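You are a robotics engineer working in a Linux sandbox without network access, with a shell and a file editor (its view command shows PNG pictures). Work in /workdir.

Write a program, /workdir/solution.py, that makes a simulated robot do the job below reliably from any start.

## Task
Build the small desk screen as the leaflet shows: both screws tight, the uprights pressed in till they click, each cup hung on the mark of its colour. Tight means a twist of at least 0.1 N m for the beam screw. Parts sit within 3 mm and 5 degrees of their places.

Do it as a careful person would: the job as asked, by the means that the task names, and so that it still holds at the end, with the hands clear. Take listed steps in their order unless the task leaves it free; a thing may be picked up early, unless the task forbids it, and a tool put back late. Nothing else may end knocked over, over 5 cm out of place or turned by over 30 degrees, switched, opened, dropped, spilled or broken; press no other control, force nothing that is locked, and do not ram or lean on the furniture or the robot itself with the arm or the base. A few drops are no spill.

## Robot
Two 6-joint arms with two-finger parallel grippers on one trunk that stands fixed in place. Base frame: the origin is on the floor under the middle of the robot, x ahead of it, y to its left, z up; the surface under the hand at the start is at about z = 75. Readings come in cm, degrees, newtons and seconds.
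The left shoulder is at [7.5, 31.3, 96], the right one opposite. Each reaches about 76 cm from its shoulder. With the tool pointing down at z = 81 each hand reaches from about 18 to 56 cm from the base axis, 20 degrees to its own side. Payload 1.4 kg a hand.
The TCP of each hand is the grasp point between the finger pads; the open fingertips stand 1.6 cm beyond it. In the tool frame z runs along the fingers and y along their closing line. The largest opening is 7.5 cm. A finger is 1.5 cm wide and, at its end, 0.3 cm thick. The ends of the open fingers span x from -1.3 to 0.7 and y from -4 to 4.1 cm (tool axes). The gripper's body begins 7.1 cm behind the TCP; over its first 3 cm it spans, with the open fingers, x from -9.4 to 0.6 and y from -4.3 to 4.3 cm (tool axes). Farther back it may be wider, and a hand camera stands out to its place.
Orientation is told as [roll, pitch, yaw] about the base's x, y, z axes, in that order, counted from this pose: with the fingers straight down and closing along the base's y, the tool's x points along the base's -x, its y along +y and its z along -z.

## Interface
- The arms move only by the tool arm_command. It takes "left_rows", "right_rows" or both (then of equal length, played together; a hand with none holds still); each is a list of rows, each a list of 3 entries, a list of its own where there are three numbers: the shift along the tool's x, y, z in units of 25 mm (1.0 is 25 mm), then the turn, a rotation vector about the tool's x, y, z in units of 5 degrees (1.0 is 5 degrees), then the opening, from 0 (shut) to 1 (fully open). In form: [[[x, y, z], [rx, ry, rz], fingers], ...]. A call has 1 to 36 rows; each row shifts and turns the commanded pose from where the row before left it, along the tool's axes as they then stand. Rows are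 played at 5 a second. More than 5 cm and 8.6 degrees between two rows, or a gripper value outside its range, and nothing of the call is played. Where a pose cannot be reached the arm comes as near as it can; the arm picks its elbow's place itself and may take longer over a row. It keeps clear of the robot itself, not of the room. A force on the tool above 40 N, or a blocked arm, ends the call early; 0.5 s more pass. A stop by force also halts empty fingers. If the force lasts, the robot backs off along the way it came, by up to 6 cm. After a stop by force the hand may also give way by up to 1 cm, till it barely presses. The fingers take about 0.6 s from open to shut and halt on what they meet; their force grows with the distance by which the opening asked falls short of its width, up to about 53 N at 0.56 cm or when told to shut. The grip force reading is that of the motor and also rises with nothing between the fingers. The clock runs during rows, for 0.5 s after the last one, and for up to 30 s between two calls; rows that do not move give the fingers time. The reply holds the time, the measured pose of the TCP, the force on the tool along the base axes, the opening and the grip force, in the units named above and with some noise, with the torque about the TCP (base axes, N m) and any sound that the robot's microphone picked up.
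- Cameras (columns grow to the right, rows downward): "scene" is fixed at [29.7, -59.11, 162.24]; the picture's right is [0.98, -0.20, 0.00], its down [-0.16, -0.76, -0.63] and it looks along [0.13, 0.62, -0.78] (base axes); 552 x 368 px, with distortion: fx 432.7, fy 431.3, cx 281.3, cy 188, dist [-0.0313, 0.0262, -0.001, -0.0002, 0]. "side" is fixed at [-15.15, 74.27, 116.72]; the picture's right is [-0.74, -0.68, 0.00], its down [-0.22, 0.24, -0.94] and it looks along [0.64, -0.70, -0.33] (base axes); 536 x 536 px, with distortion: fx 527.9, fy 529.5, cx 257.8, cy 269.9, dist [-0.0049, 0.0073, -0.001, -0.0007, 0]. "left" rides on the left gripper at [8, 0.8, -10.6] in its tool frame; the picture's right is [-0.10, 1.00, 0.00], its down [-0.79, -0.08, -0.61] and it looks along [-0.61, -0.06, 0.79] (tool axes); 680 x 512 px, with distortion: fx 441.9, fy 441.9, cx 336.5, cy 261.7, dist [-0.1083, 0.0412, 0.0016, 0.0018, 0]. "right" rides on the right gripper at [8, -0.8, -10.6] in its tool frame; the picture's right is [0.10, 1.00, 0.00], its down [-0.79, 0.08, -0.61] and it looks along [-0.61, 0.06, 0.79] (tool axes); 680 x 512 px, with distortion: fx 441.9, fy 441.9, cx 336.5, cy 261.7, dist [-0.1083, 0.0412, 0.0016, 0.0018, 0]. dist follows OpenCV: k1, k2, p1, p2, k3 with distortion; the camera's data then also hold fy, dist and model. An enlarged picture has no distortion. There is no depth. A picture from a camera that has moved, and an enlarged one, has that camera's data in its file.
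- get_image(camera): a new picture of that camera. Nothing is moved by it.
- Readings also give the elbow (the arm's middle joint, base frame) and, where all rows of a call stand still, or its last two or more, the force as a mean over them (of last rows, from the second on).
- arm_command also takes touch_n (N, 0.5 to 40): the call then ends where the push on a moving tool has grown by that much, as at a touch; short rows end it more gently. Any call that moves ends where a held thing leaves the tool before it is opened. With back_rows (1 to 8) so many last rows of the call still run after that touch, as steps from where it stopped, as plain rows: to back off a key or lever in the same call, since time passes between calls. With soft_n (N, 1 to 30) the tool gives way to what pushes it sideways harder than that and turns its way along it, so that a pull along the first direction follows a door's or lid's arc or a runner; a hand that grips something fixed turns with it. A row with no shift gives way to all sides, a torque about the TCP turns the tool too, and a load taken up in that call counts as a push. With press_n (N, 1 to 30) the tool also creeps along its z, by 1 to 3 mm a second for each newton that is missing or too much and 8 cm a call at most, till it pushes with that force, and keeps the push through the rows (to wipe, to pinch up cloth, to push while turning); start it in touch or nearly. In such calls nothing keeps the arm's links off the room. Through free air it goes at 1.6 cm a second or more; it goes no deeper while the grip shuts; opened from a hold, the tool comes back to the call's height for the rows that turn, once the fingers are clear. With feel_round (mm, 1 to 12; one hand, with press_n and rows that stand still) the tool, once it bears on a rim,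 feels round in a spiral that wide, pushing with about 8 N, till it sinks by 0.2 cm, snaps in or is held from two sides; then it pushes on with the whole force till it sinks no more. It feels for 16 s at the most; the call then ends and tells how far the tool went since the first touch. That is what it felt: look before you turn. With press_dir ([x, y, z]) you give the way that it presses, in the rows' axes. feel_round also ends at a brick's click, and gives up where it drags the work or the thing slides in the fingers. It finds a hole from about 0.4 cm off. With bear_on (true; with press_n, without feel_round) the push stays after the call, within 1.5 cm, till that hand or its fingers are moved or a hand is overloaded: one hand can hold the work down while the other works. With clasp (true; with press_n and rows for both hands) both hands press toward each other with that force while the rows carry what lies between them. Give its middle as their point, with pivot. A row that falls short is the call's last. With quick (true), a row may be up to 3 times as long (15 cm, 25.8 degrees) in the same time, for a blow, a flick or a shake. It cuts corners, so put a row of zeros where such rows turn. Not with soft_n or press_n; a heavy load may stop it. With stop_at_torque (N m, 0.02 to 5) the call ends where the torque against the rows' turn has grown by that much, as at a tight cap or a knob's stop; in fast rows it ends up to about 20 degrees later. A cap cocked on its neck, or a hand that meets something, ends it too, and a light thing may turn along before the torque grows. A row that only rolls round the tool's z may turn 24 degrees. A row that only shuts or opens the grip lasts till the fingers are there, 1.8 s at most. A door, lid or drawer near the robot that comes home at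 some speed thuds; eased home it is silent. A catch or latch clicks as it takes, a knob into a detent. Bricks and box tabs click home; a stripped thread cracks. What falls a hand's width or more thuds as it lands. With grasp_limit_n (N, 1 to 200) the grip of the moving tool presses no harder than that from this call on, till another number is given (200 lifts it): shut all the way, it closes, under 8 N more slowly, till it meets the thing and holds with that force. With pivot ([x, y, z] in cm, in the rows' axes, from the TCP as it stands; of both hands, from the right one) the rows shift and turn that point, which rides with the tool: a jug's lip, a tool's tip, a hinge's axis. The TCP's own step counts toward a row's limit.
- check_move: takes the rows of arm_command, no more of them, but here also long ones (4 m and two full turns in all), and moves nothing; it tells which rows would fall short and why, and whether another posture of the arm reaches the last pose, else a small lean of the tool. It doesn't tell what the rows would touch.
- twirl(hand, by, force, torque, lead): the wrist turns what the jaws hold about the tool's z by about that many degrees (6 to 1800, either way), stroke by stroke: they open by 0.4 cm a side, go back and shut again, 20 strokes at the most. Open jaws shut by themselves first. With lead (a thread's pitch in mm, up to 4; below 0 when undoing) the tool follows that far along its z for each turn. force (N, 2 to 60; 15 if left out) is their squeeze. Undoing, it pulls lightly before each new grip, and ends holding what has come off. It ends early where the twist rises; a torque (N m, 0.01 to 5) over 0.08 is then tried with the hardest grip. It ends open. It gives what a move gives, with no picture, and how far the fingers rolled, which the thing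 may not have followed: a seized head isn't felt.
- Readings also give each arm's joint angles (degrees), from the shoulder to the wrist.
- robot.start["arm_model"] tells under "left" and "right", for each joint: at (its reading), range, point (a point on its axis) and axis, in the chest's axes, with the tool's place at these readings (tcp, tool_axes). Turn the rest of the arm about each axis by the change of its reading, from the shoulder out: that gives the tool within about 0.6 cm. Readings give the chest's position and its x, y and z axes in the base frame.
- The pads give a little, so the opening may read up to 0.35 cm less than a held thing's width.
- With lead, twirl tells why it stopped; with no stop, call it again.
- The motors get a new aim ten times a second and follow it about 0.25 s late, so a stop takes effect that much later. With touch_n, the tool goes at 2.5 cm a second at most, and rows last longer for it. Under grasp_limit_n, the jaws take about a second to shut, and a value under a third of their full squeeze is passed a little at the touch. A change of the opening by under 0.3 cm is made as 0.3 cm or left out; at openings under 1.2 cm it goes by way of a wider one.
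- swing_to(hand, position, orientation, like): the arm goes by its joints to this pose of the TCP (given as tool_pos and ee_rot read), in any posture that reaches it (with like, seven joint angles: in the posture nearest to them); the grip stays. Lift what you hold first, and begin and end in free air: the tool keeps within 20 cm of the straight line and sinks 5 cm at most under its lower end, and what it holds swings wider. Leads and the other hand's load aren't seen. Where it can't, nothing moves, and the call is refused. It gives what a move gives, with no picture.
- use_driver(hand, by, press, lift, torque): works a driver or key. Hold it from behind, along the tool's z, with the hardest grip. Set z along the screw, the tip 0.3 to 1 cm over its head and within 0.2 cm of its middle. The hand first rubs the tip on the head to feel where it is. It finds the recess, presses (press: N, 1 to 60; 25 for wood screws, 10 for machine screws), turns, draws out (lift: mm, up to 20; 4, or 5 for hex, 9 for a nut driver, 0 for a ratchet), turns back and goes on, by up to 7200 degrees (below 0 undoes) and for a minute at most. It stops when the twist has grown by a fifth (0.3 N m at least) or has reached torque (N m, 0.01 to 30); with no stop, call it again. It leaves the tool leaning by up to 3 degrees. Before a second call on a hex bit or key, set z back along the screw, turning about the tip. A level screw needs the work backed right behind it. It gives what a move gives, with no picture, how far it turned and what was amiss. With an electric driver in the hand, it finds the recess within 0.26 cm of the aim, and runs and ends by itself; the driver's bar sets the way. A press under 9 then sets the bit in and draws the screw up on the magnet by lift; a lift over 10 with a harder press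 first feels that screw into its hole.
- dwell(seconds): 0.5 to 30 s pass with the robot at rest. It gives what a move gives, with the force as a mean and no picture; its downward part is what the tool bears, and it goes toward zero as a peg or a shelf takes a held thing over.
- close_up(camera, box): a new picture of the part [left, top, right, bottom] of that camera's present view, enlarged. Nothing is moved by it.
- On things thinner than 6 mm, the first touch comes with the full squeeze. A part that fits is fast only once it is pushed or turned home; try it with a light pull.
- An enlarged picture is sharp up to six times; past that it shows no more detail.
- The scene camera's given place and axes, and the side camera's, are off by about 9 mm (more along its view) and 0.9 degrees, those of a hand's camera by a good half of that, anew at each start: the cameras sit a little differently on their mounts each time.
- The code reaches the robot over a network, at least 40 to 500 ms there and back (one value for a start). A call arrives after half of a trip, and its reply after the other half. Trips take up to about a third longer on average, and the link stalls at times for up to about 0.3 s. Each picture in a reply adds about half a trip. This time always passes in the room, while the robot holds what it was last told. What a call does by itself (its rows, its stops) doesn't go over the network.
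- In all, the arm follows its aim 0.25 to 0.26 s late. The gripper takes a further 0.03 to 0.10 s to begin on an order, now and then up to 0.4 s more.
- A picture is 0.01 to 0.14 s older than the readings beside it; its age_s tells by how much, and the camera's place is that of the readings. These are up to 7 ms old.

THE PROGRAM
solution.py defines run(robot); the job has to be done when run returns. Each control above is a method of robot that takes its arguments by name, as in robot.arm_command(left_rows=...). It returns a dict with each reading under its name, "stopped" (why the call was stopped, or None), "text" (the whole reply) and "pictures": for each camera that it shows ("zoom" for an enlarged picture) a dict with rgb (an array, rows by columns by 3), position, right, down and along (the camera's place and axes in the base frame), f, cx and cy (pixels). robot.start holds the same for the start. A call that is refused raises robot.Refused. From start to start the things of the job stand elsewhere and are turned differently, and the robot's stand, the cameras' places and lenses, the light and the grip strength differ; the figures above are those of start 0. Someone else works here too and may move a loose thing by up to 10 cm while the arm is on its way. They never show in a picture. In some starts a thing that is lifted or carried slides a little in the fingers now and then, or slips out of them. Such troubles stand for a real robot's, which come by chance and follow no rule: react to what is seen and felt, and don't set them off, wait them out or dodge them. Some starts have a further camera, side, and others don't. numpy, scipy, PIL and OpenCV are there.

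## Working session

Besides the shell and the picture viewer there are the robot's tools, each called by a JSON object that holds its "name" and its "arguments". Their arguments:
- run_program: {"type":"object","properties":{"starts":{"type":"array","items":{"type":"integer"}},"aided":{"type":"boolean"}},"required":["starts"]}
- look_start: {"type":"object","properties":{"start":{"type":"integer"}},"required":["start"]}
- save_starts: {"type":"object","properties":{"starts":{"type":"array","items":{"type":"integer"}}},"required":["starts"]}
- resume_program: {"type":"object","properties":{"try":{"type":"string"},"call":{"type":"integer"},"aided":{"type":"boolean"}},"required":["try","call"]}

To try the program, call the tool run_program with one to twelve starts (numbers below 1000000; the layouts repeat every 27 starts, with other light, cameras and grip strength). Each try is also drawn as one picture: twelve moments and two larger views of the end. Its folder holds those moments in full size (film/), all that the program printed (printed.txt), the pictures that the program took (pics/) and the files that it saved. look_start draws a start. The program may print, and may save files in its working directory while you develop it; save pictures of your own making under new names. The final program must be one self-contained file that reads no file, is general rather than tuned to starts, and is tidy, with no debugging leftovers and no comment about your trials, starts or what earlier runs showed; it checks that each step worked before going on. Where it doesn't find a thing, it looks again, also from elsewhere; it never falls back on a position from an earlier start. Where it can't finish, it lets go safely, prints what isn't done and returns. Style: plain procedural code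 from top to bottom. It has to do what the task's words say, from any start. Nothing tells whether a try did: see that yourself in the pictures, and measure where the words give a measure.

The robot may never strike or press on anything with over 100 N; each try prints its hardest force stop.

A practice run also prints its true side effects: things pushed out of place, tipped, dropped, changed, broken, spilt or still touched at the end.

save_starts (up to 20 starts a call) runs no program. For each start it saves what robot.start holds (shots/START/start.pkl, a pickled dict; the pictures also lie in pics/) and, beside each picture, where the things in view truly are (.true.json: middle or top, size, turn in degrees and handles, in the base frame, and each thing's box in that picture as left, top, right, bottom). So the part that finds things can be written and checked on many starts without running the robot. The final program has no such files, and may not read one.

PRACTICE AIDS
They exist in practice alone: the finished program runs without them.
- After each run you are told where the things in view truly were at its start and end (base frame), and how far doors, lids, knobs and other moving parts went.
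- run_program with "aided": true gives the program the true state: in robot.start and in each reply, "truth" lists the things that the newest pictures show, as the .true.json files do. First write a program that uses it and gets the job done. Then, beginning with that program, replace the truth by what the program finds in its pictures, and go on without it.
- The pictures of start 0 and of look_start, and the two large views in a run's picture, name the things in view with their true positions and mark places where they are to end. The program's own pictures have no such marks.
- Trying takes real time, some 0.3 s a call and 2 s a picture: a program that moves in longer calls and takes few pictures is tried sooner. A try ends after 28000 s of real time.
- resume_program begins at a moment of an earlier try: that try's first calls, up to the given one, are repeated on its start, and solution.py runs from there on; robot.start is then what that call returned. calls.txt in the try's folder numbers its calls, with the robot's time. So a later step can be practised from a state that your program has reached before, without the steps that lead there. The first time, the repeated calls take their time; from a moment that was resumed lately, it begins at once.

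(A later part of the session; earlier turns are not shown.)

View /tmp/g7.png

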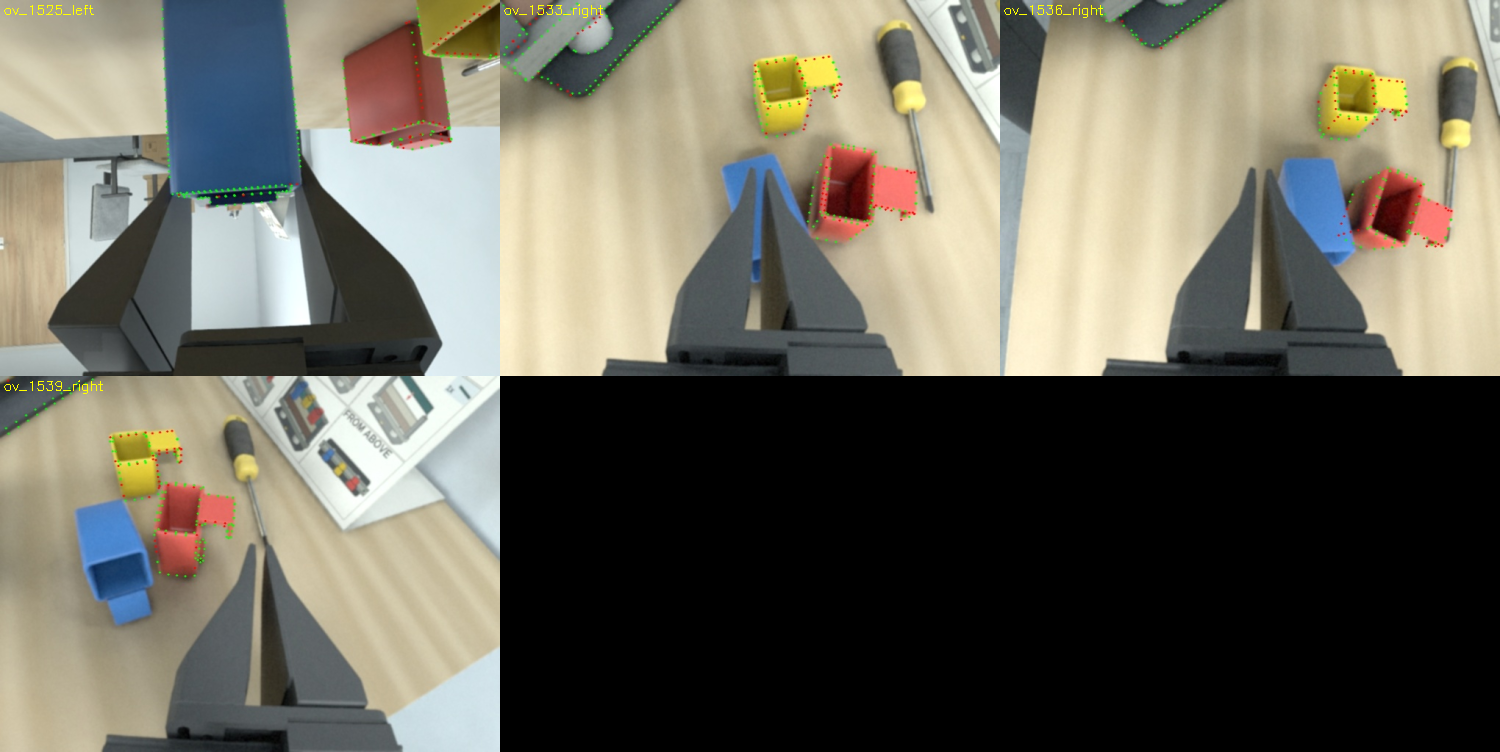

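```bash
cd /workdir/dev; f=/workdir/runs/040_start30/trace.txt; n=$(grep -an "SHOW 1790" $f | cut -d: -f1); sed -n "$((n-16)),$((n+8))p" $f | cut -c1-200; n=$(grep -an "SHOW 1814" $f | cut -d: -f1); tail -n +$n $f | grep -av "pulse\|settle\|  track\|   follow\|REPLY\|likely\|  way\|margin\|discover\|viewpoint" | cut -c1-170 | head -40; grep -a "grasp.*pen" $f | tail -4 | cut -c1-170
```

```text
  margin 1.60 [0.62 0.52]
  way 14 8 8 8.57
  travel left [-18.91 3.07 106.17 34.15 -16.00 -17.66] corners 7
  track left 64 miss [0.18 -0.25 0.10 0.94 0.20 -0.24] pen [0.00 -0.27 -0.26 -0.41 -0.11 0.01]
  viewpoint right [47.11 10.09 97.12] 30 [41.99 -3.72 101.69] 2.30 1.00
  travel right [20.39 48.55 86.25 -5.97 59.96 -96.56] corners 2
  track right 28 miss [0.04 -0.24 -0.15 0.17 -0.65 -0.02]
   follow left foot 506 0.89 3.03 [0.18 -0.05 -0.04 -0.11 -0.04 -0.14] 
   follow left rail 198 0.91 0.37 [0.01 0.01 0.01 -0.05 0.01 -0.02] 
  SLIPPED left pen 0.69 8.31 0.96 [0.01 -0.41 -0.59 -2.18 -0.24 0.43]
   follow left pen 639 0.96 8.79 [0.01 -0.41 -0.59 -2.18 -0.24 0.43] 
  SHOW 1788 left 2 t 2832.50
  watch left pen (0.89 0.91 0.96) [-0.22 -3.00 1.53 -2.88 -0.20 1.02] sd [0.11 0.11 0.12 0.24 0.22 0.27]
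   follow right foot 548 0.94 2.92 [-0.09 0.05 0.05 -0.09 0.09 0.07] 
   follow right rail 134 0.98 0.26 [-0.01 0.01 0.00 -0.04 -0.03 -0.00] 
   follow right pen 11 1.00 0.10 [0.01 -0.02 0.00 -0.00 0.01 0.00] REJECT
  SHOW 1790 right 1 t 2832.50
  watch right pen (0.94 0.98 0.00) [-0.22 -3.00 1.53 -2.85 -0.20 1.02] sd [0.11 0.11 0.12 0.24 0.22 0.27]
  track left 8 miss [0.73 -0.81 1.09 4.64 0.79 -0.35] pen [0.00 -0.27 -0.25 -0.35 -0.11 0.02]
CHECKPOINT entered_pen call 1791 t 2836.90 cpu 270.37
  track left 9 miss [0.17 0.90 0.70 4.27 0.56 0.04] pen [0.00 -0.27 -0.24 -0.33 -0.11 0.02]
LOWER [0.56 -2.71 -1.49 -5.45 -1.74 0.63]
   follow left foot 700 0.90 3.66 [0.25 0.06 0.08 0.06 -0.10 -0.30] 
   follow left rail 259 0.93 0.56 [0.00 0.01 0.01 -0.03 -0.02 -0.03] 
   follow left pen 585 0.96 0.24 [-0.00 0.03 0.01 0.20 0.01 0.03] 
  SHOW 1814 right 2 t 2847.00
  watch right pen (0.93 0.91 0.00) [1.30 -3.06 -1.76 -6.59 -2.02 0.15] sd [0.03 0.05 0.03 0.15 0.13 0.18]
  travel right [-35.00 0.00 105.00 65.00 0.00 0.00] corners 2
  travel left [14.08 26.64 84.05 78.34 -45.82 32.57] corners 3
  SHOW 1823 left 2 t 2875.80
  watch left pen (0.56 0.92 0.00) [1.00 -1.44 -0.59 -2.33 -0.41 0.01] sd [0.14 0.11 0.24 1.21 0.90 0.90]
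  travel left [35.00 0.00 105.00 65.00 0.00 0.00] corners 2
  travel right [18.83 15.42 109.36 35.00 62.93 -98.56] corners 2
  SHOW 1829 right 2 t 2888.90
  watch right pen (0.77 0.87 0.00) [1.00 -1.44 -0.59 -2.31 -0.41 -0.01] sd [0.14 0.11 0.24 1.21 0.91 0.91]
  travel right [-35.00 0.00 105.00 65.00 0.00 0.00] corners 2
  travel left [8.80 44.74 73.82 81.98 -63.13 32.17] corners 2
  SHOW 1835 left 2 t 2902.70
  watch left pen (0.73 1.00 0.00) [1.00 -1.44 -0.59 -2.34 -0.41 -0.01] sd [0.14 0.11 0.24 1.21 0.91 0.91]
FIND AGAIN pen [43.18 12.33 87.76]
  travel left [24.43 30.59 88.12 72.22 -57.42 66.39] corners 2
  SHOW 1841 left 1 t 2910.50
  travel left [24.68 27.39 137.84 53.53 -42.12 44.57] corners 3
  SHOW 1844 left 1 t 2919.00
FOUND pen True [36.63 16.11 78.41] 90.04 ((foot [0.78 0.32 0.05] 0.38 0) (clip [1.02 0.43 -0.00] 0.62 0) (spacer 1 [0.63 0.40 0.07] 0.00 0) (rail [0.77 0.45 0.07] 0.26 0)
PUT pen False ((pen [0.75 0.40 0.11] 0.31 90))
  grasp left pen appeal -52.31 -8.15 6.95 at [0.00 -3.21 7.20] lean 20.00 0.28 elbow (87.41 80.13)
  grasp right pen appeal -132.98 -47.99 2.53 at [0.00 -3.21 7.20] lean 40.00 0.28 elbow (54.92 43.58)
  stopover pen [32.78 45.96 75.00] -111.58 appeal -99.00 -99.00 7.00 cost 1.00 2500
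PUT pen False ((pen [0.75 0.40 0.11] 0.31 90))
  grasp left pen appeal -52.31 -8.15 6.95 at [0.00 -3.21 7.20] lean 20.00 0.28 elbow (87.41 80.13)
  grasp right pen appeal -132.98 -47.99 2.53 at [0.00 -3.21 7.20] lean 40.00 0.28 elbow (54.92 43.58)
  stopover pen [36.86 45.74 75.00] -92.56 appeal -99.00 -99.00 7.00 cost 0.99 2500
PUT pen False ((pen [0.75 0.40 0.11] 0.31 90))
  grasp left pen appeal -52.31 -8.15 6.95 at [0.00 -3.21 7.20] lean 20.00 0.28 elbow (87.41 80.13)
  grasp right pen appeal -132.98 -47.99 2.53 at [0.00 -3.21 7.20] lean 40.00 0.28 elbow (54.92 43.58)
  stopover pen [26.13 9.41 75.00] 151.73 appeal -99.00 -99.00 7.00 cost 0.42 2500
PUT pen False ((pen [0.75 0.40 0.11] 0.31 90))
  grasp left pen appeal -52.31 -8.15 6.95 at [0.00 -3.21 7.20] lean 20.00 0.28 elbow (87.41 80.13)
  grasp right pen appeal -132.98 -47.99 2.53 at [0.00 -3.21 7.20] lean 40.00 0.28 elbow (54.92 43.58)
  stopover pen [33.91 48.65 75.00] -69.13 appeal -99.00 -99.00 7.00 cost 1.09 2500
PUT pen False ((pen [0.75 0.40 0.11] 0.31 90))
  grasp left pen appeal -52.31 -8.15 6.95 at [0.00 -3.21 7.20] lean 20.00 0.28 elbow (87.41 80.13)
  grasp right pen appeal -132.98 -47.99 2.53 at [0.00 -3.21 7.20] lean 40.00 0.28 elbow (54.92 43.58)
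  stopover pen [34.08 46.48 75.00] -99.55 appeal -99.00 -99.00 7.00 cost 1.02 2500
  grasp left pen appeal -52.31 -8.15 6.95 at [0.00 -3.21 7.20] lean 20.00 0.28 elbow (87.41 80.13)
  grasp right pen appeal -132.98 -47.99 2.53 at [0.00 -3.21 7.20] lean 40.00 0.28 elbow (54.92 43.58)
  grasp left pen appeal -52.31 -8.15 6.95 at [0.00 -3.21 7.20] lean 20.00 0.28 elbow (87.41 80.13)
  grasp right pen appeal -132.98 -47.99 2.53 at [0.00 -3.21 7.20] lean 40.00 0.28 elbow (54.92 43.58)
```

```bash
cd /workdir/runs; grep -a "SLIPPED" 040_*/trace.txt | sed 's/.trace.txt: *SLIPPED//' | cut -c5-120; echo; for s in 040_*; do echo -n "$s: "; awk '/===== pen/{p=1} p' $s/trace.txt | grep -a "^  grasp\|gripped" | awk '/grasp/{a[$2]=$0; v[$2]=$5} /gripped/{h=(v["left"]+0>v["right"]+0)?"left":"right"; split(a[h],f," "); printf "%s %s z%s lean%d w%s | ",$2,substr(h,1,1),f[11],f[13],f[14]}'; echo; done
```

```text
start13 left spacer 1 0.72 0.89 0.98 [0.15 0.08 -0.08 0.01 0.12 0.03]
start13 left beam 0.65 2.19 0.96 [-0.06 0.00 -0.46 -0.03 -0.19 0.28]
start19 left brown slat 0.54 6.20 0.68 [-0.05 0.07 0.16 -1.28 0.50 0.39]
start19 right foot 0.63 0.18 0.78 [0.57 -0.14 0.09 -0.00 0.15 -0.72]
start19 left pen 0.59 20.08 0.93 [-0.45 -0.33 -0.01 0.01 -0.04 3.60]
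start19 right note 0.51 0.47 0.97 [-0.16 -0.01 -0.27 -0.20 1.73 0.28]
start27 right screw 1 0.69 3.84 0.91 [-0.31 -0.05 0.17 0.03 1.32 -0.06]
start27 left note 0.73 1.70 0.90 [-0.06 0.03 -0.04 0.02 1.08 -0.20]
start28 right pen 0.41 19.59 0.99 [0.05 0.63 -0.01 -0.03 0.03 -1.29]
start28 left block 0.17 2.49 0.85 [-1.31 -1.46 0.01 -0.08 0.05 -8.58]
start28 left foot 0.71 3.58 0.85 [0.05 0.07 -0.06 -0.64 0.02 -0.24]
start28 right screw 2 0.74 1.67 0.95 [-0.02 -0.01 0.17 -0.08 0.58 -0.02]
start28 left foot 0.79 52.91 0.88 [0.22 -0.37 -0.45 -0.59 0.44 0.58]
start28 left brown slat 0.51 6.45 0.80 [0.04 0.03 -0.36 0.64 -0.71 -0.16]
start28 right foot 0.71 0.03 0.87 [-0.08 -0.35 0.01 0.02 0.03 -1.40]
start28 right foot 0.66 3.99 0.88 [0.02 0.19 -0.01 -0.10 -0.02 -0.16]
start28 left clip 0.74 1.37 0.90 [-0.02 0.05 -0.02 0.22 0.71 -0.54]
start28 left clip 0.73 0.56 0.91 [-0.03 0.01 -0.02 -0.18 0.67 -0.24]
start30 left teal slat 0.75 0.50 0.87 [0.02 0.02 -0.02 -0.16 -0.19 -0.07]
start30 left pen 0.69 8.31 0.96 [0.01 -0.41 -0.59 -2.18 -0.24 0.43]
start33 left foot 0.85 45.41 0.85 [-0.06 0.07 -0.16 -0.39 0.15 0.42]
start33 left brown slat 0.57 5.83 0.70 [-0.06 0.07 0.18 0.11 0.47 1.25]
start33 left brown slat 0.63 2.94 0.84 [0.07 0.05 0.15 -0.55 -0.36 0.65]
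start33 left foot 0.90 70.13 0.90 [-0.10 -0.19 0.34 -0.12 -0.00 0.34]
start33 right foot 0.60 18.80 0.79 [0.04 0.66 0.01 0.15 0.03 2.20]
start35 left brown slat 0.51 8.20 0.68 [0.04 0.12 -0.29 1.58 -0.75 0.27]
start36 right foot 0.87 57.26 0.92 [-0.53 0.77 0.19 0.37 -0.01 -0.11]
start36 left block 0.24 0.97 0.88 [-0.98 -1.65 -0.01 -0.08 -0.04 -9.92]
start36 left teal slat 0.61 2.37 0.76 [0.20 0.14 0.02 1.33 -0.25 -0.71]
start36 left teal slat 0.73 2.61 0.86 [0.06 -0.17 0.15 -2.62 -0.18 0.21]
start36 left pen 0.48 1.70 0.98 [-0.02 0.07 -0.51 0.42 0.14 0.23]
start37 left spacer 1 0.44 0.73 0.99 [-0.28 0.19 -0.19 -0.26 -0.17 -1.66]
start37 left spacer 2 0.42 22.11 0.74 [0.17 0.33 -0.10 -0.01 0.08 0.12]
start37 left block 0.30 0.92 0.89 [-0.07 -0.55 -0.06 -0.15 -0.02 -3.50]
start37 left brown slat 0.51 0.41 0.75 [0.04 0.04 -0.35 0.97 -0.76 -0.26]
start37 left foot 0.81 58.83 0.84 [0.02 -0.50 -0.46 -0.56 -0.05 0.34]
start37 left teal slat 0.62 1.93 0.84 [0.01 0.08 0.13 1.01 0.41 0.43]
start37 left teal slat 0.68 0.45 0.82 [-0.02 0.03 -0.02 0.07 -0.02 0.05]
start37 left teal slat 0.57 6.84 0.73 [0.26 -0.02 -0.22 -0.43 0.96 0.92]
start38 left teal slat 0.71 6.92 0.84 [0.83 -0.00 -0.36 -0.18 0.34 0.38]
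start39 left clip 0.74 1.78 0.96 [0.02 0.06 -0.04 -0.02 0.82 -0.32]
start7 right pen 0.71 24.76 0.84 [-0.02 0.28 0.00 -0.13 0.01 -2.36]
start7 left teal slat 0.65 8.93 0.89 [-0.19 0.14 0.26 0.36 0.69 0.61]

040_start13: pen l z8.20] lean50 w4.60 | clip r z3.70] lean30 w0.28 | note r z5.20] lean10 w0.28 | 
040_start19: pen l z7.20] lean40 w4.60 | clip r z3.70] lean30 w0.28 | note r z5.20] lean10 w0.28 | 
040_start27: pen l z8.20] lean50 w4.60 | clip r z4.70] lean30 w0.28 | note r z5.20] lean10 w0.28 | 
040_start28: pen l z8.20] lean50 w4.60 | clip r z3.70] lean20 w0.28 | note r z5.20] lean10 w0.28 | 
040_start30: pen r z8.20] lean0 w4.60 | pen l z8.20] lean40 w4.60 | 
040_start33: pen r z8.20] lean50 w0.28 | clip r z4.70] lean10 w5.00 | clip l z3.70] lean30 w5.00 | note r z6.20] lean20 w0.28 | 
040_start35: pen r z8.20] lean0 w4.60 | pen l z8.20] lean50 w4.60 | clip r z3.70] lean30 w0.28 | note r z5.20] lean10 w0.28 | 
040_start36: pen l z7.20] lean50 w4.60 | clip r z4.70] lean0 w5.00 | clip r z3.70] lean20 w0.28 | note r z6.20] lean10 w0.28 | 
040_start37: pen r z8.20] lean50 w0.28 | clip r z4.70] lean30 w0.28 | note r z5.20] lean10 w0.28 | 
040_start38: pen r z8.20] lean0 w4.60 | pen l z8.20] lean40 w4.60 | clip r z3.70] lean30 w0.28 | note r z5.20] lean10 w0.28 | 
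040_start39: pen l z7.20] lean40 w4.60 | clip r z4.70] lean30 w0.28 | note r z6.20] lean20 w0.28 | 
040_start7: pen l z8.20] lean50 w4.60 | 
```

```bash
cd /workdir/runs; for p in "7 1513" "28 1101" "35 1675" "35 427"; do set -- $p; echo "--- $p"; sed -n "$(($2-7)),$(($2+5))p" 040_start$1/trace.txt | grep -av "follow\|REPLY" | cut -c1-160; done; for s in 28 37; do echo "--- block $s"; grep -a "follow left block\|follow right block\|=====\|SLIPPED\|gripped" 040_start$s/trace.txt | awk '/=====/{print} /gripped/{print $1,$2,$3} /SLIPPED/{print} /follow/{if($6>6||/REJECT/&&$4>50)print}' | cut -c1-120 | head -30; done
```

```text
--- 7 1513
  SHOW 919 left 2 t 1619.80
   settle left [-0.00 0.19 -0.21 0.02 0.54 0.57]
    pulse left [0.00 0.36 0.00 0.18 0.34 -0.28] got [0.15 0.51 -0.01 0.18 0.22 -0.50] thr [0.59 1.20 1.00 1.32 1.40 1.01]
   settle left [0.04 -0.02 0.11 -0.62 0.35 0.83]
    pulse left [0.00 -0.23 0.00 -0.00 0.07 -0.00] got [-0.03 -0.31 0.03 0.02 0.07 0.00] thr [0.59 1.18 1.00 1.12 1.39 1.01]
   settle left [0.00 -0.00 -0.05 -0.51 0.52 0.82]
STOPPED left stopped in row 5 (left hand): the force on the tool passed its limit at 40 N (the readings are from after the stop); the commanded pose is now the 
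  track left 4 miss [-0.07 -0.41 -0.43 0.83 2.61 11.80]
STROKE h 0.01 ((80.40 -113.00) (80.40 65.00)) w 0.00 [-0.04] head [0.42 0.12 2.19]
  track left 2 miss [-0.03 -0.01 -0.01 -0.21 -0.23 -0.38]
--- 28 1101
  SHOW 535 left 2 t 907.50
   settle left [0.18 -0.09 -0.08 -0.68 -0.91 0.74]
    pulse left [0.00 0.00 0.00 -0.41 -0.00 0.20] got [-0.02 0.05 -0.08 -0.51 -0.03 0.19] thr [0.93 1.13 1.00 0.62 1.02 0.79]
   settle left [-0.05 0.03 -0.09 -0.42 -0.41 0.64]
STOPPED left stopped in row 9 (left hand): the force on the tool passed its limit at 40 N (the readings are from after the stop); the commanded pose is now the 
  track left 8 miss [-0.01 0.01 0.03 2.24 4.27 20.79]
STROKE h 0.49 ((80.80 -73.00)) w 0.97 [-0.05] head [0.29 0.08 1.80]
  track left 6 miss [0.00 -0.05 0.01 0.68 -0.79 -0.49]
  SLIPPED left foot 0.71 3.58 0.85 [0.05 0.07 -0.06 -0.64 0.02 -0.24]
--- 35 1675
  SHOW 1002 left 2 t 1832.90
   settle left [0.10 0.11 -0.16 -0.85 -1.43 0.08]
    pulse left [0.00 0.28 0.00 -0.12 0.45 -0.27] got [-0.02 0.17 -0.00 -0.19 0.47 -0.23] thr [1.14 1.49 1.00 0.66 1.11 1.17]
   settle left [-0.01 0.07 -0.09 -1.02 -1.17 0.07]
    pulse left [0.00 0.12 0.00 0.14 0.11 -0.01] got [0.02 0.06 0.02 0.08 0.11 -0.10] thr [1.14 1.54 1.00 1.01 1.11 1.07]
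   settle left [-0.03 0.03 -0.04 -1.16 -1.11 0.16]
STOPPED left stopped in row 5 (left hand): the force on the tool passed its limit at 40 N (the readings are from after the stop); the commanded pose is now the 
  track left 4 miss [-0.06 -0.37 -0.33 0.50 2.48 11.52]
STROKE h 0.00 ((80.40 34.00) (80.40 63.00)) w 0.00 [-0.02] head [0.63 0.27 2.23]
  track left 2 miss [-0.03 -0.02 0.02 0.02 -0.45 -0.39]
--- 35 427
  SHOW 156 right 1 t 348.50
  haul [48.95 7.02] -122.24 force 17.26 slip [0.53 0.06 0.17 0.66 -2.57 3.83] 1.18
  track right 4 miss [0.28 -0.24 1.53 -3.62 -0.71 -0.12]
  SHOW 158 right 1 t 351.50
  haul [48.30 6.63] -122.78 force 17.92 slip [0.57 0.05 0.17 0.34 -2.68 2.72] 1.17
STOPPED right stopped in row 6 (right hand): the arm was blocked; the commanded pose is now the measured one
  track right 3 miss [0.10 -0.08 0.93 -4.17 -1.17 -1.00]
  SHOW 160 right 1 t 354.80
  haul [48.31 6.66] -122.81 force 19.48 slip [0.57 0.04 0.18 0.33 -2.47 2.37] 1.17
  track right 11 miss [-0.11 0.93 0.21 0.53 0.07 0.23]
--- block 28
gripped rail 2.13
gripped beam 3.96
  SLIPPED right pen 0.41 19.59 0.99 [0.05 0.63 -0.01 -0.03 0.03 -1.29]
gripped pen 4.55
gripped foot 1.17
gripped foot 1.17
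gripped foot 1.17
gripped foot 1.17
===== spacer 1
   follow left block 215 0.39 0.14 [-0.05 -0.03 -0.04 -0.06 0.01 -0.01] REJECT
   follow left block 180 0.39 12.11 [0.37 0.18 0.04 0.22 -0.01 -0.04] REJECT
gripped spacer 1
===== spacer 2
gripped spacer 2
===== beam
gripped beam 3.98
===== screw 1
   follow left block 491 0.20 1.79 [-0.13 -0.06 -0.02 -0.07 0.06 0.10] REJECT
  SLIPPED left block 0.17 2.49 0.85 [-1.31 -1.46 0.01 -0.08 0.05 -8.58]
   follow left block 484 0.85 10.75 [-1.31 -1.46 0.01 -0.08 0.05 -8.58] 
gripped screw 1
  SLIPPED left foot 0.71 3.58 0.85 [0.05 0.07 -0.06 -0.64 0.02 -0.24]
===== screw 2
gripped screw 2
  SLIPPED right screw 2 0.74 1.67 0.95 [-0.02 -0.01 0.17 -0.08 0.58 -0.02]
===== upright 1
gripped upright 1
===== upright 2
gripped upright 2
===== brown slat
--- block 37
gripped rail 2.13
gripped beam 3.98
gripped pen 4.56
gripped foot 1.18
gripped foot 1.17
gripped foot 1.17
gripped foot 1.17
===== spacer 1
  SLIPPED left spacer 1 0.44 0.73 0.99 [-0.28 0.19 -0.19 -0.26 -0.17 -1.66]
gripped spacer 1
===== spacer 2
   follow left block 225 0.76 7.29 [0.03 -0.19 -0.03 -0.23 -0.05 0.10] 
  SLIPPED left spacer 2 0.42 22.11 0.74 [0.17 0.33 -0.10 -0.01 0.08 0.12]
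gripped spacer 2
===== beam
   follow left block 94 0.59 5.06 [0.04 -0.16 -0.11 -0.23 -0.04 -0.05] REJECT
gripped beam 3.98
===== screw 1
  SLIPPED left block 0.30 0.92 0.89 [-0.07 -0.55 -0.06 -0.15 -0.02 -3.50]
   follow left block 484 0.89 12.44 [-0.07 -0.55 -0.06 -0.15 -0.02 -3.50] 
gripped screw 1
===== screw 2
gripped screw 2
===== upright 1
gripped upright 1
===== upright 2
gripped upright 2
===== brown slat
   follow left block 101 0.96 7.69 [0.04 -0.03 -0.08 -0.07 -0.12 0.06] 
gripped brown slat
```

```bash
cd /workdir/runs; for s in 28 36 37; do echo "--- block $s"; awk '/===== screw 1/{exit} {print}' 040_start$s/trace.txt | grep -a "follow left block\|=====\|gripped\|stopover\|^  way\|margin\|in hand\|track left .. miss.*\] [a-z]" | awk '/follow/{printf "[b %s %s] ",$4,$5; next} /gripped foot/{next} {print}' | cut -c1-150 | head -42; done
```

```text
--- block 28
  way 8 0 3 0.00
  way 8 0 3 0.00
  stopover rail [38.82 -40.82 75.00] 157.70 appeal 6.57 8.00 6.57 cost 2.17 301
  way 8 0 4 0.00
  gripped rail 2.13 2.20 [0.03 0.04 -0.06 -0.15 -0.14 -0.12]
  in hand rail [-0.08 -0.02 -0.06 0.42 -0.09 -0.17] 2.13
  way 8 3 3 13.05
  stopover beam [38.63 -33.75 75.00] 158.65 appeal 8.00 8.00 8.00 cost 4.32 150
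  gripped beam 3.96 4.00 [-0.22 -0.39 -1.06 0.41 -0.32 0.21]
  in hand beam [0.18 -0.07 -1.05 -1.24 -0.46 0.12] 3.96
  way 8 0 9 8.11
  stopover pen [41.26 -25.35 75.00] -153.16 appeal 5.50 7.50 5.50 cost 1.71 2500
  way 8 0 4 0.00
  gripped pen 4.55 4.60 [-0.07 0.07 -0.00 -0.26 -0.23 0.04]
  in hand pen [-0.00 -0.11 -0.04 -0.32 -0.25 0.15] 4.55
  way 8 0 3 2.48
  way 8 0 4 0.00
  way 8 0 3 0.00
  way 8 0 4 0.00
===== spacer 1
  way 14 3 5 0.00
[b 215 0.39] [b 180 0.39]   gripped spacer 1 4.95 5.20 [-0.04 0.00 -0.12 -0.13 -0.20 0.09]
  in hand spacer 1 [0.02 -0.07 -0.10 -1.05 0.40 0.51] 4.95
  way 8 0 3 2.49
  track left 31 miss [-0.17 0.63 -0.08 0.29 0.03 -0.14] spacer 1 [0.00 -0.30 -0.17 0.00 -0.12 0.01]
  way 8 0 6 0.00
  way 8 0 5 0.00
  way 8 2 6 0.00
===== spacer 2
  stopover spacer 2 [50.81 46.62 75.00] 161.88 appeal 3.83 3.83 8.00 cost 1.01 2500
  way 8 2 4 0.00
  gripped spacer 2 4.95 5.20 [0.12 0.03 -0.08 -0.18 -0.24 -0.02]
  in hand spacer 2 [-0.18 -0.05 0.04 0.42 -0.06 -0.16] 4.95
  way 8 2 9 2.67
  track left 54 miss [0.15 0.58 -0.50 0.61 0.67 -0.08] spacer 2 [0.00 -0.29 -0.17 -0.04 -0.38 0.01]
  margin 1.60 [1.54 4.67]
  way 8 13 6 0.00
===== beam
  gripped beam 3.98 4.00 [0.19 -0.05 0.06 0.18 0.51 0.14]
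  in hand beam [-0.27 -0.01 0.15 0.22 0.73 -0.00] 3.98
  way 8 3 6 6.78
--- block 36
  way 8 0 3 0.00
  stopover rail [40.39 -47.11 75.00] 177.68 appeal 6.33 8.00 6.33 cost 3.66 91
  way 8 0 6 0.00
  gripped rail 2.14 2.20 [-0.04 0.10 -0.08 -0.44 0.08 -0.21]
  in hand rail [0.03 -0.02 -0.04 0.55 0.04 -0.33] 2.14
  way 8 2 7 5.54
  stopover beam [42.81 53.81 75.00] 0.13 appeal 2.67 2.67 7.67 cost 2.49 51
  way 8 2 5 0.00
  gripped beam 3.98 4.00 [-0.05 -0.01 -0.10 0.14 -0.02 -0.08]
  in hand beam [0.03 0.07 0.01 0.24 0.25 0.25] 3.98
  way 8 0 6 21.94
  track left 66 miss [0.08 -0.34 -0.31 1.02 0.14 -0.03] beam [0.00 -0.31 -0.22 -0.38 -0.14 -0.00]
  track left 11 miss [-0.09 -0.80 0.09 0.45 0.08 -0.02] beam [0.00 -0.31 -0.20 -0.39 -0.14 -0.00]
[b 187 0.92]   stopover pen [37.56 -25.80 75.00] -152.02 appeal 6.00 7.50 6.00 cost 0.86 2500
  gripped pen 4.55 4.60 [0.04 -0.02 -0.05 -0.24 -0.08 0.05]
  in hand pen [-0.06 0.15 0.00 0.23 0.05 -0.09] 4.55
  way 8 0 5 3.29
  stopover clip [34.14 -36.55 75.00] -88.93 appeal 6.50 8.00 6.50 cost 0.84 2500
  way 8 0 4 0.00
  gripped clip 4.95 5.00 [-0.01 -0.02 -0.10 0.01 -0.15 0.07]
  in hand clip [-0.06 0.06 -0.03 -0.23 -0.01 -0.09] 4.95
  way 8 0 4 6.39
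  way 8 0 5 0.00
  way 8 5 4 0.00
  way 8 0 3 0.00
===== spacer 1
  way 8 1 4 0.00
[b 190 0.27] [b 65 0.19]   gripped spacer 1 4.99 5.20 [0.11 0.04 0.00 -0.05 -0.05 -0.04]
  in hand spacer 1 [0.10 0.06 0.08 -0.35 0.34 -0.11] 4.99
  way 8 0 3 0.63
  track left 29 miss [-0.05 0.53 0.26 -0.11 0.24 0.32] spacer 1 [0.00 -0.30 -0.20 -0.19 -0.10 -0.00]
  way 8 1 6 0.00
===== spacer 2
  way 8 0 4 0.00
[b 131 0.13] [b 113 0.13]   gripped spacer 2 4.99 5.20 [-0.04 -0.01 0.13 0.04 0.05 -0.06]
  in hand spacer 2 [-0.01 -0.08 0.16 -0.21 0.74 -0.15] 4.99
  way 8 0 6 7.72
  track left 60 miss [0.01 -0.44 -0.09 0.13 -0.34 0.46] spacer 2 [0.00 -0.30 -0.16 0.09 0.05 -0.00]
  way 8 1 3 0.00
===== beam
  way 8 0 3 0.00
[b 120 0.66] [b 62 0.49]   gripped beam 3.98 4.00 [-0.06 0.04 -0.04 -0.28 -0.38 0.17]
--- block 37
  way 8 0 3 0.00
  way 8 0 3 0.00
  way 8 0 3 0.00
  stopover rail [40.04 -34.93 75.00] 131.45 appeal 6.33 8.00 6.33 cost 1.26 273
  gripped rail 2.13 2.20 [0.03 0.02 -0.09 0.04 -0.02 0.07]
  in hand rail [-0.08 -0.02 -0.03 -0.13 -0.11 0.05] 2.13
  way 8 3 4 12.03
  stopover beam [42.60 53.35 75.00] 178.88 appeal 6.33 6.33 8.00 cost 2.13 110
  way 8 18 8 0.00
  gripped beam 3.98 4.00 [-0.07 0.04 -0.04 -0.05 -0.28 0.13]
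  in hand beam [-0.04 0.05 -0.03 0.01 -0.13 -0.04] 3.98
  way 8 1 6 16.71
  track left 76 miss [0.13 -0.43 -0.25 0.81 -0.04 -0.14] beam [0.00 -0.29 -0.18 -0.12 -0.04 0.00]
  track left 11 miss [0.12 -0.61 -0.14 1.11 -0.06 -0.17] beam [0.00 -0.29 -0.17 -0.12 -0.04 0.00]
[b 192 0.87]   stopover pen [40.74 -21.52 75.00] -116.63 appeal 6.00 7.50 6.00 cost 0.63 2500
  gripped pen 4.56 4.60 [-0.02 -0.01 -0.06 -0.10 -0.60 -0.03]
  in hand pen [-0.06 0.06 -0.06 -0.22 0.03 -0.10] 4.56
  way 8 0 3 0.00
  way 8 0 3 0.00
  way 8 0 3 0.00
  way 8 0 4 0.00
  way 8 0 4 0.00
===== spacer 1
  stopover spacer 1 [40.64 44.52 75.00] 5.54 appeal 3.83 3.83 8.00 cost 1.94 2500
  way 8 0 5 0.00
  gripped spacer 1 5.07 5.20 [0.10 0.02 0.04 -0.02 -0.16 0.20]
  in hand spacer 1 [-0.02 0.05 0.08 -0.04 -0.37 -0.03] 5.07
  way 8 1 3 2.04
  track left 35 miss [0.08 0.39 0.44 -0.37 -0.65 -0.04] spacer 1 [0.00 -0.28 -0.17 -0.07 0.37 -0.03]
  margin 1.60 [2.25 2.67]
  margin 1.60 [2.25 2.67]
  margin 1.60 [2.25 2.67]
  way 28 49 3 0.00
===== spacer 2
  stopover spacer 2 [49.40 -3.25 75.00] 6.65 appeal 3.89 3.89 8.00 cost 1.57 2500
  way 14 1 4 0.00
[b 225 0.76] [b 313 0.66]   gripped spacer 2 4.97 5.20 [-0.08 0.01 -0.18 0.35 -0.03 -0.02]
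  in hand spacer 2 [0.01 -0.03 -0.15 0.48 0.30 0.73] 4.97
  margin 1.60 [0.74 1.90]
  margin 1.60 [0.74 1.90]
  way 14 0 5 18.13
  track left 43 miss [-0.05 -0.07 0.96 -0.63 0.35 0.27] spacer 2 [0.00 -0.28 -0.15 0.11 -0.12 0.01]
```

```bash
cd /workdir/runs; n=$(grep -an "gripped beam" 040_start28/trace.txt | head -1 | cut -d: -f1); sed -n "$((n-40)),$((n+3))p" 040_start28/trace.txt | grep -av "REPLY" | cut -c1-150 | awk '/pulse|settle/{k++; if(k>6)next} {print}'; grep -a "haul plan" 040_start28/trace.txt 040_start36/trace.txt | cut -c1-100; grep -ah "gripped" 040_*/trace.txt | python3 -c "
import sys,re
for l in sys.stdin:
    v=[float(x) for x in re.search(r'\[(.*)\]',l).group(1).split()]
    if max(map(abs,v[:3]))>0.3: print(l.strip())"
```

```text
  is there rail 0.96
CHECKPOINT parked_rail call 51 t 117.70 cpu 20.56
  stopover beam [38.63 -33.75 75.00] 158.65 appeal 8.00 8.00 8.00 cost 4.32 150
  grasp left beam appeal -830.48 -115.91 -395.74 at [-2.00 0.00 2.14] lean 30.00 4.00 elbow (14.04 14.05)
  grasp right beam appeal 8.00 8.00 8.00 at [0.00 0.00 2.00] lean 0.00 4.00 elbow (109.45 106.94)
  travel right [29.99 28.63 84.45 66.26 0.98 59.17] corners 2
  track right 19 miss [-0.26 0.15 0.23 -0.08 0.43 -0.08]
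   follow right pen 188 0.90 3.05 [0.14 0.02 0.01 0.07 -0.20 0.30] 
   follow right clip 29 0.94 0.90 [0.03 -0.02 0.02 0.00 -0.01 0.02] 
   follow right beam 140 1.00 0.09 [-0.00 0.00 -0.00 -0.00 0.05 0.01] 
  SHOW 54 right 1 t 126.30
  is there beam 1.00
  track right 14 miss [-0.12 -0.09 -0.49 0.53 0.11 -0.15]
   follow right pen 109 0.88 2.41 [-0.16 0.00 0.02 0.03 0.03 0.17] 
   follow right clip 55 0.94 0.20 [0.01 -0.00 0.00 -0.00 -0.00 0.02] 
   follow right beam 188 1.00 0.24 [-0.01 0.01 -0.01 -0.00 -0.05 0.08] 
  SHOW 56 right 1 t 131.00
  is there beam 1.00
  track right 10 miss [-0.09 -1.26 -0.60 0.35 -0.12 -0.10]
   settle right [0.27 0.55 1.07 -1.22 0.61 -0.03]
    pulse right [0.00 0.45 0.00 0.20 0.31 -0.03] got [-0.14 0.03 -0.04 0.25 0.37 -0.04] thr [1.00 1.08 1.00 0.92 0.88 0.99]
   settle right [0.30 0.48 1.08 -1.04 0.68 -0.06]
    pulse right [0.00 0.45 0.00 -0.00 -0.27 0.00] got [-0.09 0.03 0.01 -0.01 -0.14 0.06] thr [1.00 1.17 1.00 0.92 1.11 0.99]
   settle right [0.30 0.48 1.08 -1.04 0.68 -0.05]
    pulse right [0.00 0.45 0.00 -0.00 -0.14 0.00] got [0.02 0.00 0.00 0.01 -0.03 -0.01] thr [1.00 1.25 1.00 0.92 1.23 0.99]
  gripped beam 3.96 4.00 [-0.22 -0.39 -1.06 0.41 -0.32 0.21]
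  track right 5 miss [-0.11 0.17 0.51 -0.29 -0.08 -0.00] beam [0.00 -0.25 -0.14 0.08 -0.12 0.00]
  track right 6 miss [-0.03 -0.11 1.01 -0.76 -0.00 -0.05] beam [0.00 -0.25 -0.14 0.09 -0.12 -0.00]
   follow right beam 148 0.99 6.52 [-0.06 0.34 0.00 -0.83 -0.13 -0.10] 
040_start28/trace.txt:  haul plan [40.00 -1.82 -161.64] 11.08 0.83
040_start28/trace.txt:  haul plan [40.36 -1.69 -162.79] 10.57 0.90
040_start28/trace.txt:  haul plan [40.81 0.69 -145.55] 5.66 1.40
040_start28/trace.txt:  haul plan [39.06 1.78 -143.91] 21.23 0.12
040_start28/trace.txt:  haul plan [40.05 0.75 -137.46] 27.93 -0.50
040_start28/trace.txt:  haul plan [39.39 1.32 -135.87] 2.00 2.67
040_start36/trace.txt:  haul plan [40.74 -0.79 -159.85] 2.84 2.04
040_start36/trace.txt:  haul plan [40.52 -1.09 -158.28] 2.83 1.94
040_start36/trace.txt:  haul plan [39.12 0.91 -144.34] 6.65 1.18
040_start36/trace.txt:  haul plan [39.15 0.68 -137.55] 26.39 -0.43
040_start36/trace.txt:  haul plan [37.36 2.06 -140.38] 1.00 2.94
040_start36/trace.txt:  haul plan [36.83 2.04 -136.57] 2.22 2.86
gripped beam 3.96 4.00 [-0.22 -0.39 -1.06 0.41 -0.32 0.21]
gripped teal slat 0.79 1.20 [0.40 0.05 0.21 -0.47 0.36 0.19]
gripped foot 1.17 1.20 [-0.50 0.04 -0.12 0.31 -0.67 0.09]
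gripped spacer 1 4.97 5.20 [0.13 0.03 0.32 -1.05 0.79 0.30]
gripped clip 4.93 5.00 [-0.46 -0.22 -0.52 0.14 -0.86 -0.18]
gripped foot 1.17 1.20 [-0.53 -0.04 -0.03 0.00 -0.53 0.10]
gripped pen 4.55 4.60 [0.54 0.01 0.01 0.19 0.27 0.10]
gripped pen 4.55 4.60 [-0.04 -0.00 0.31 0.06 -0.65 -0.15]
gripped brown slat 0.76 1.20 [-0.57 -0.13 -0.25 0.70 -1.86 -0.19]
```

```bash
cd /workdir/dev; wc -l *.py | tail -80; ls /workdir/runs | tail -20
```

```text
   159 build.py
    23 cal1.py
    63 cal2.py
     6 cal3.py
    16 cal4.py
    12 cal5.py
    17 cal6.py
    22 cal7.py
    20 cal8.py
    16 cal9.py
    61 devlib.py
    74 devrun.py
   101 dry.py
    42 e1.py
     4 ed.py
   247 find.py
   106 geo.py
   170 grasp.py
   184 handle.py
   108 haul.py
   107 kin.py
    21 lay.py
    67 look.py
    21 map.py
   199 mate.py
    13 mk.py
    24 mont.py
   154 move.py
    28 off.py
    21 offl.py
    15 ortho.py
   128 parts.py
   153 plan.py
   124 screw.py
   195 see.py
    93 shapes.py
    12 steps.py
   126 survey.py
    13 t1.py
    17 t10.py
    22 t11.py
    18 t12.py
    49 t13.py
    25 t14.py
    24 t15.py
    13 t16.py
    20 t17.py
    20 t18.py
    18 t19.py
    20 t2.py
    12 t20.py
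    13 t21.py
    13 t22.py
     7 t23.py
    18 t24.py
    14 t3.py
    18 t30.py
     5 t31.py
    12 t4.py
    15 t40.py
     7 t41.py
     7 t42.py
    27 t5.py
    25 t50.py
    23 t51.py
    16 t52.py
    17 t53.py
    15 t54.py
    12 t55.py
    11 t56.py
    21 t57.py
    13 t6.py
    14 t7.py
    25 t8.py
     9 t9.py
    12 trace0.py
     3 x1.py
    17 x2.py
    16 x3.py
  3816 total
037_start18
037_start19
037_start29
037_start32
037_start4
037_start7
038_start7
039_start7
040_start13
040_start19
040_start27
040_start28
040_start30
040_start33
040_start35
040_start36
040_start37
040_start38
040_start39
040_start7
```

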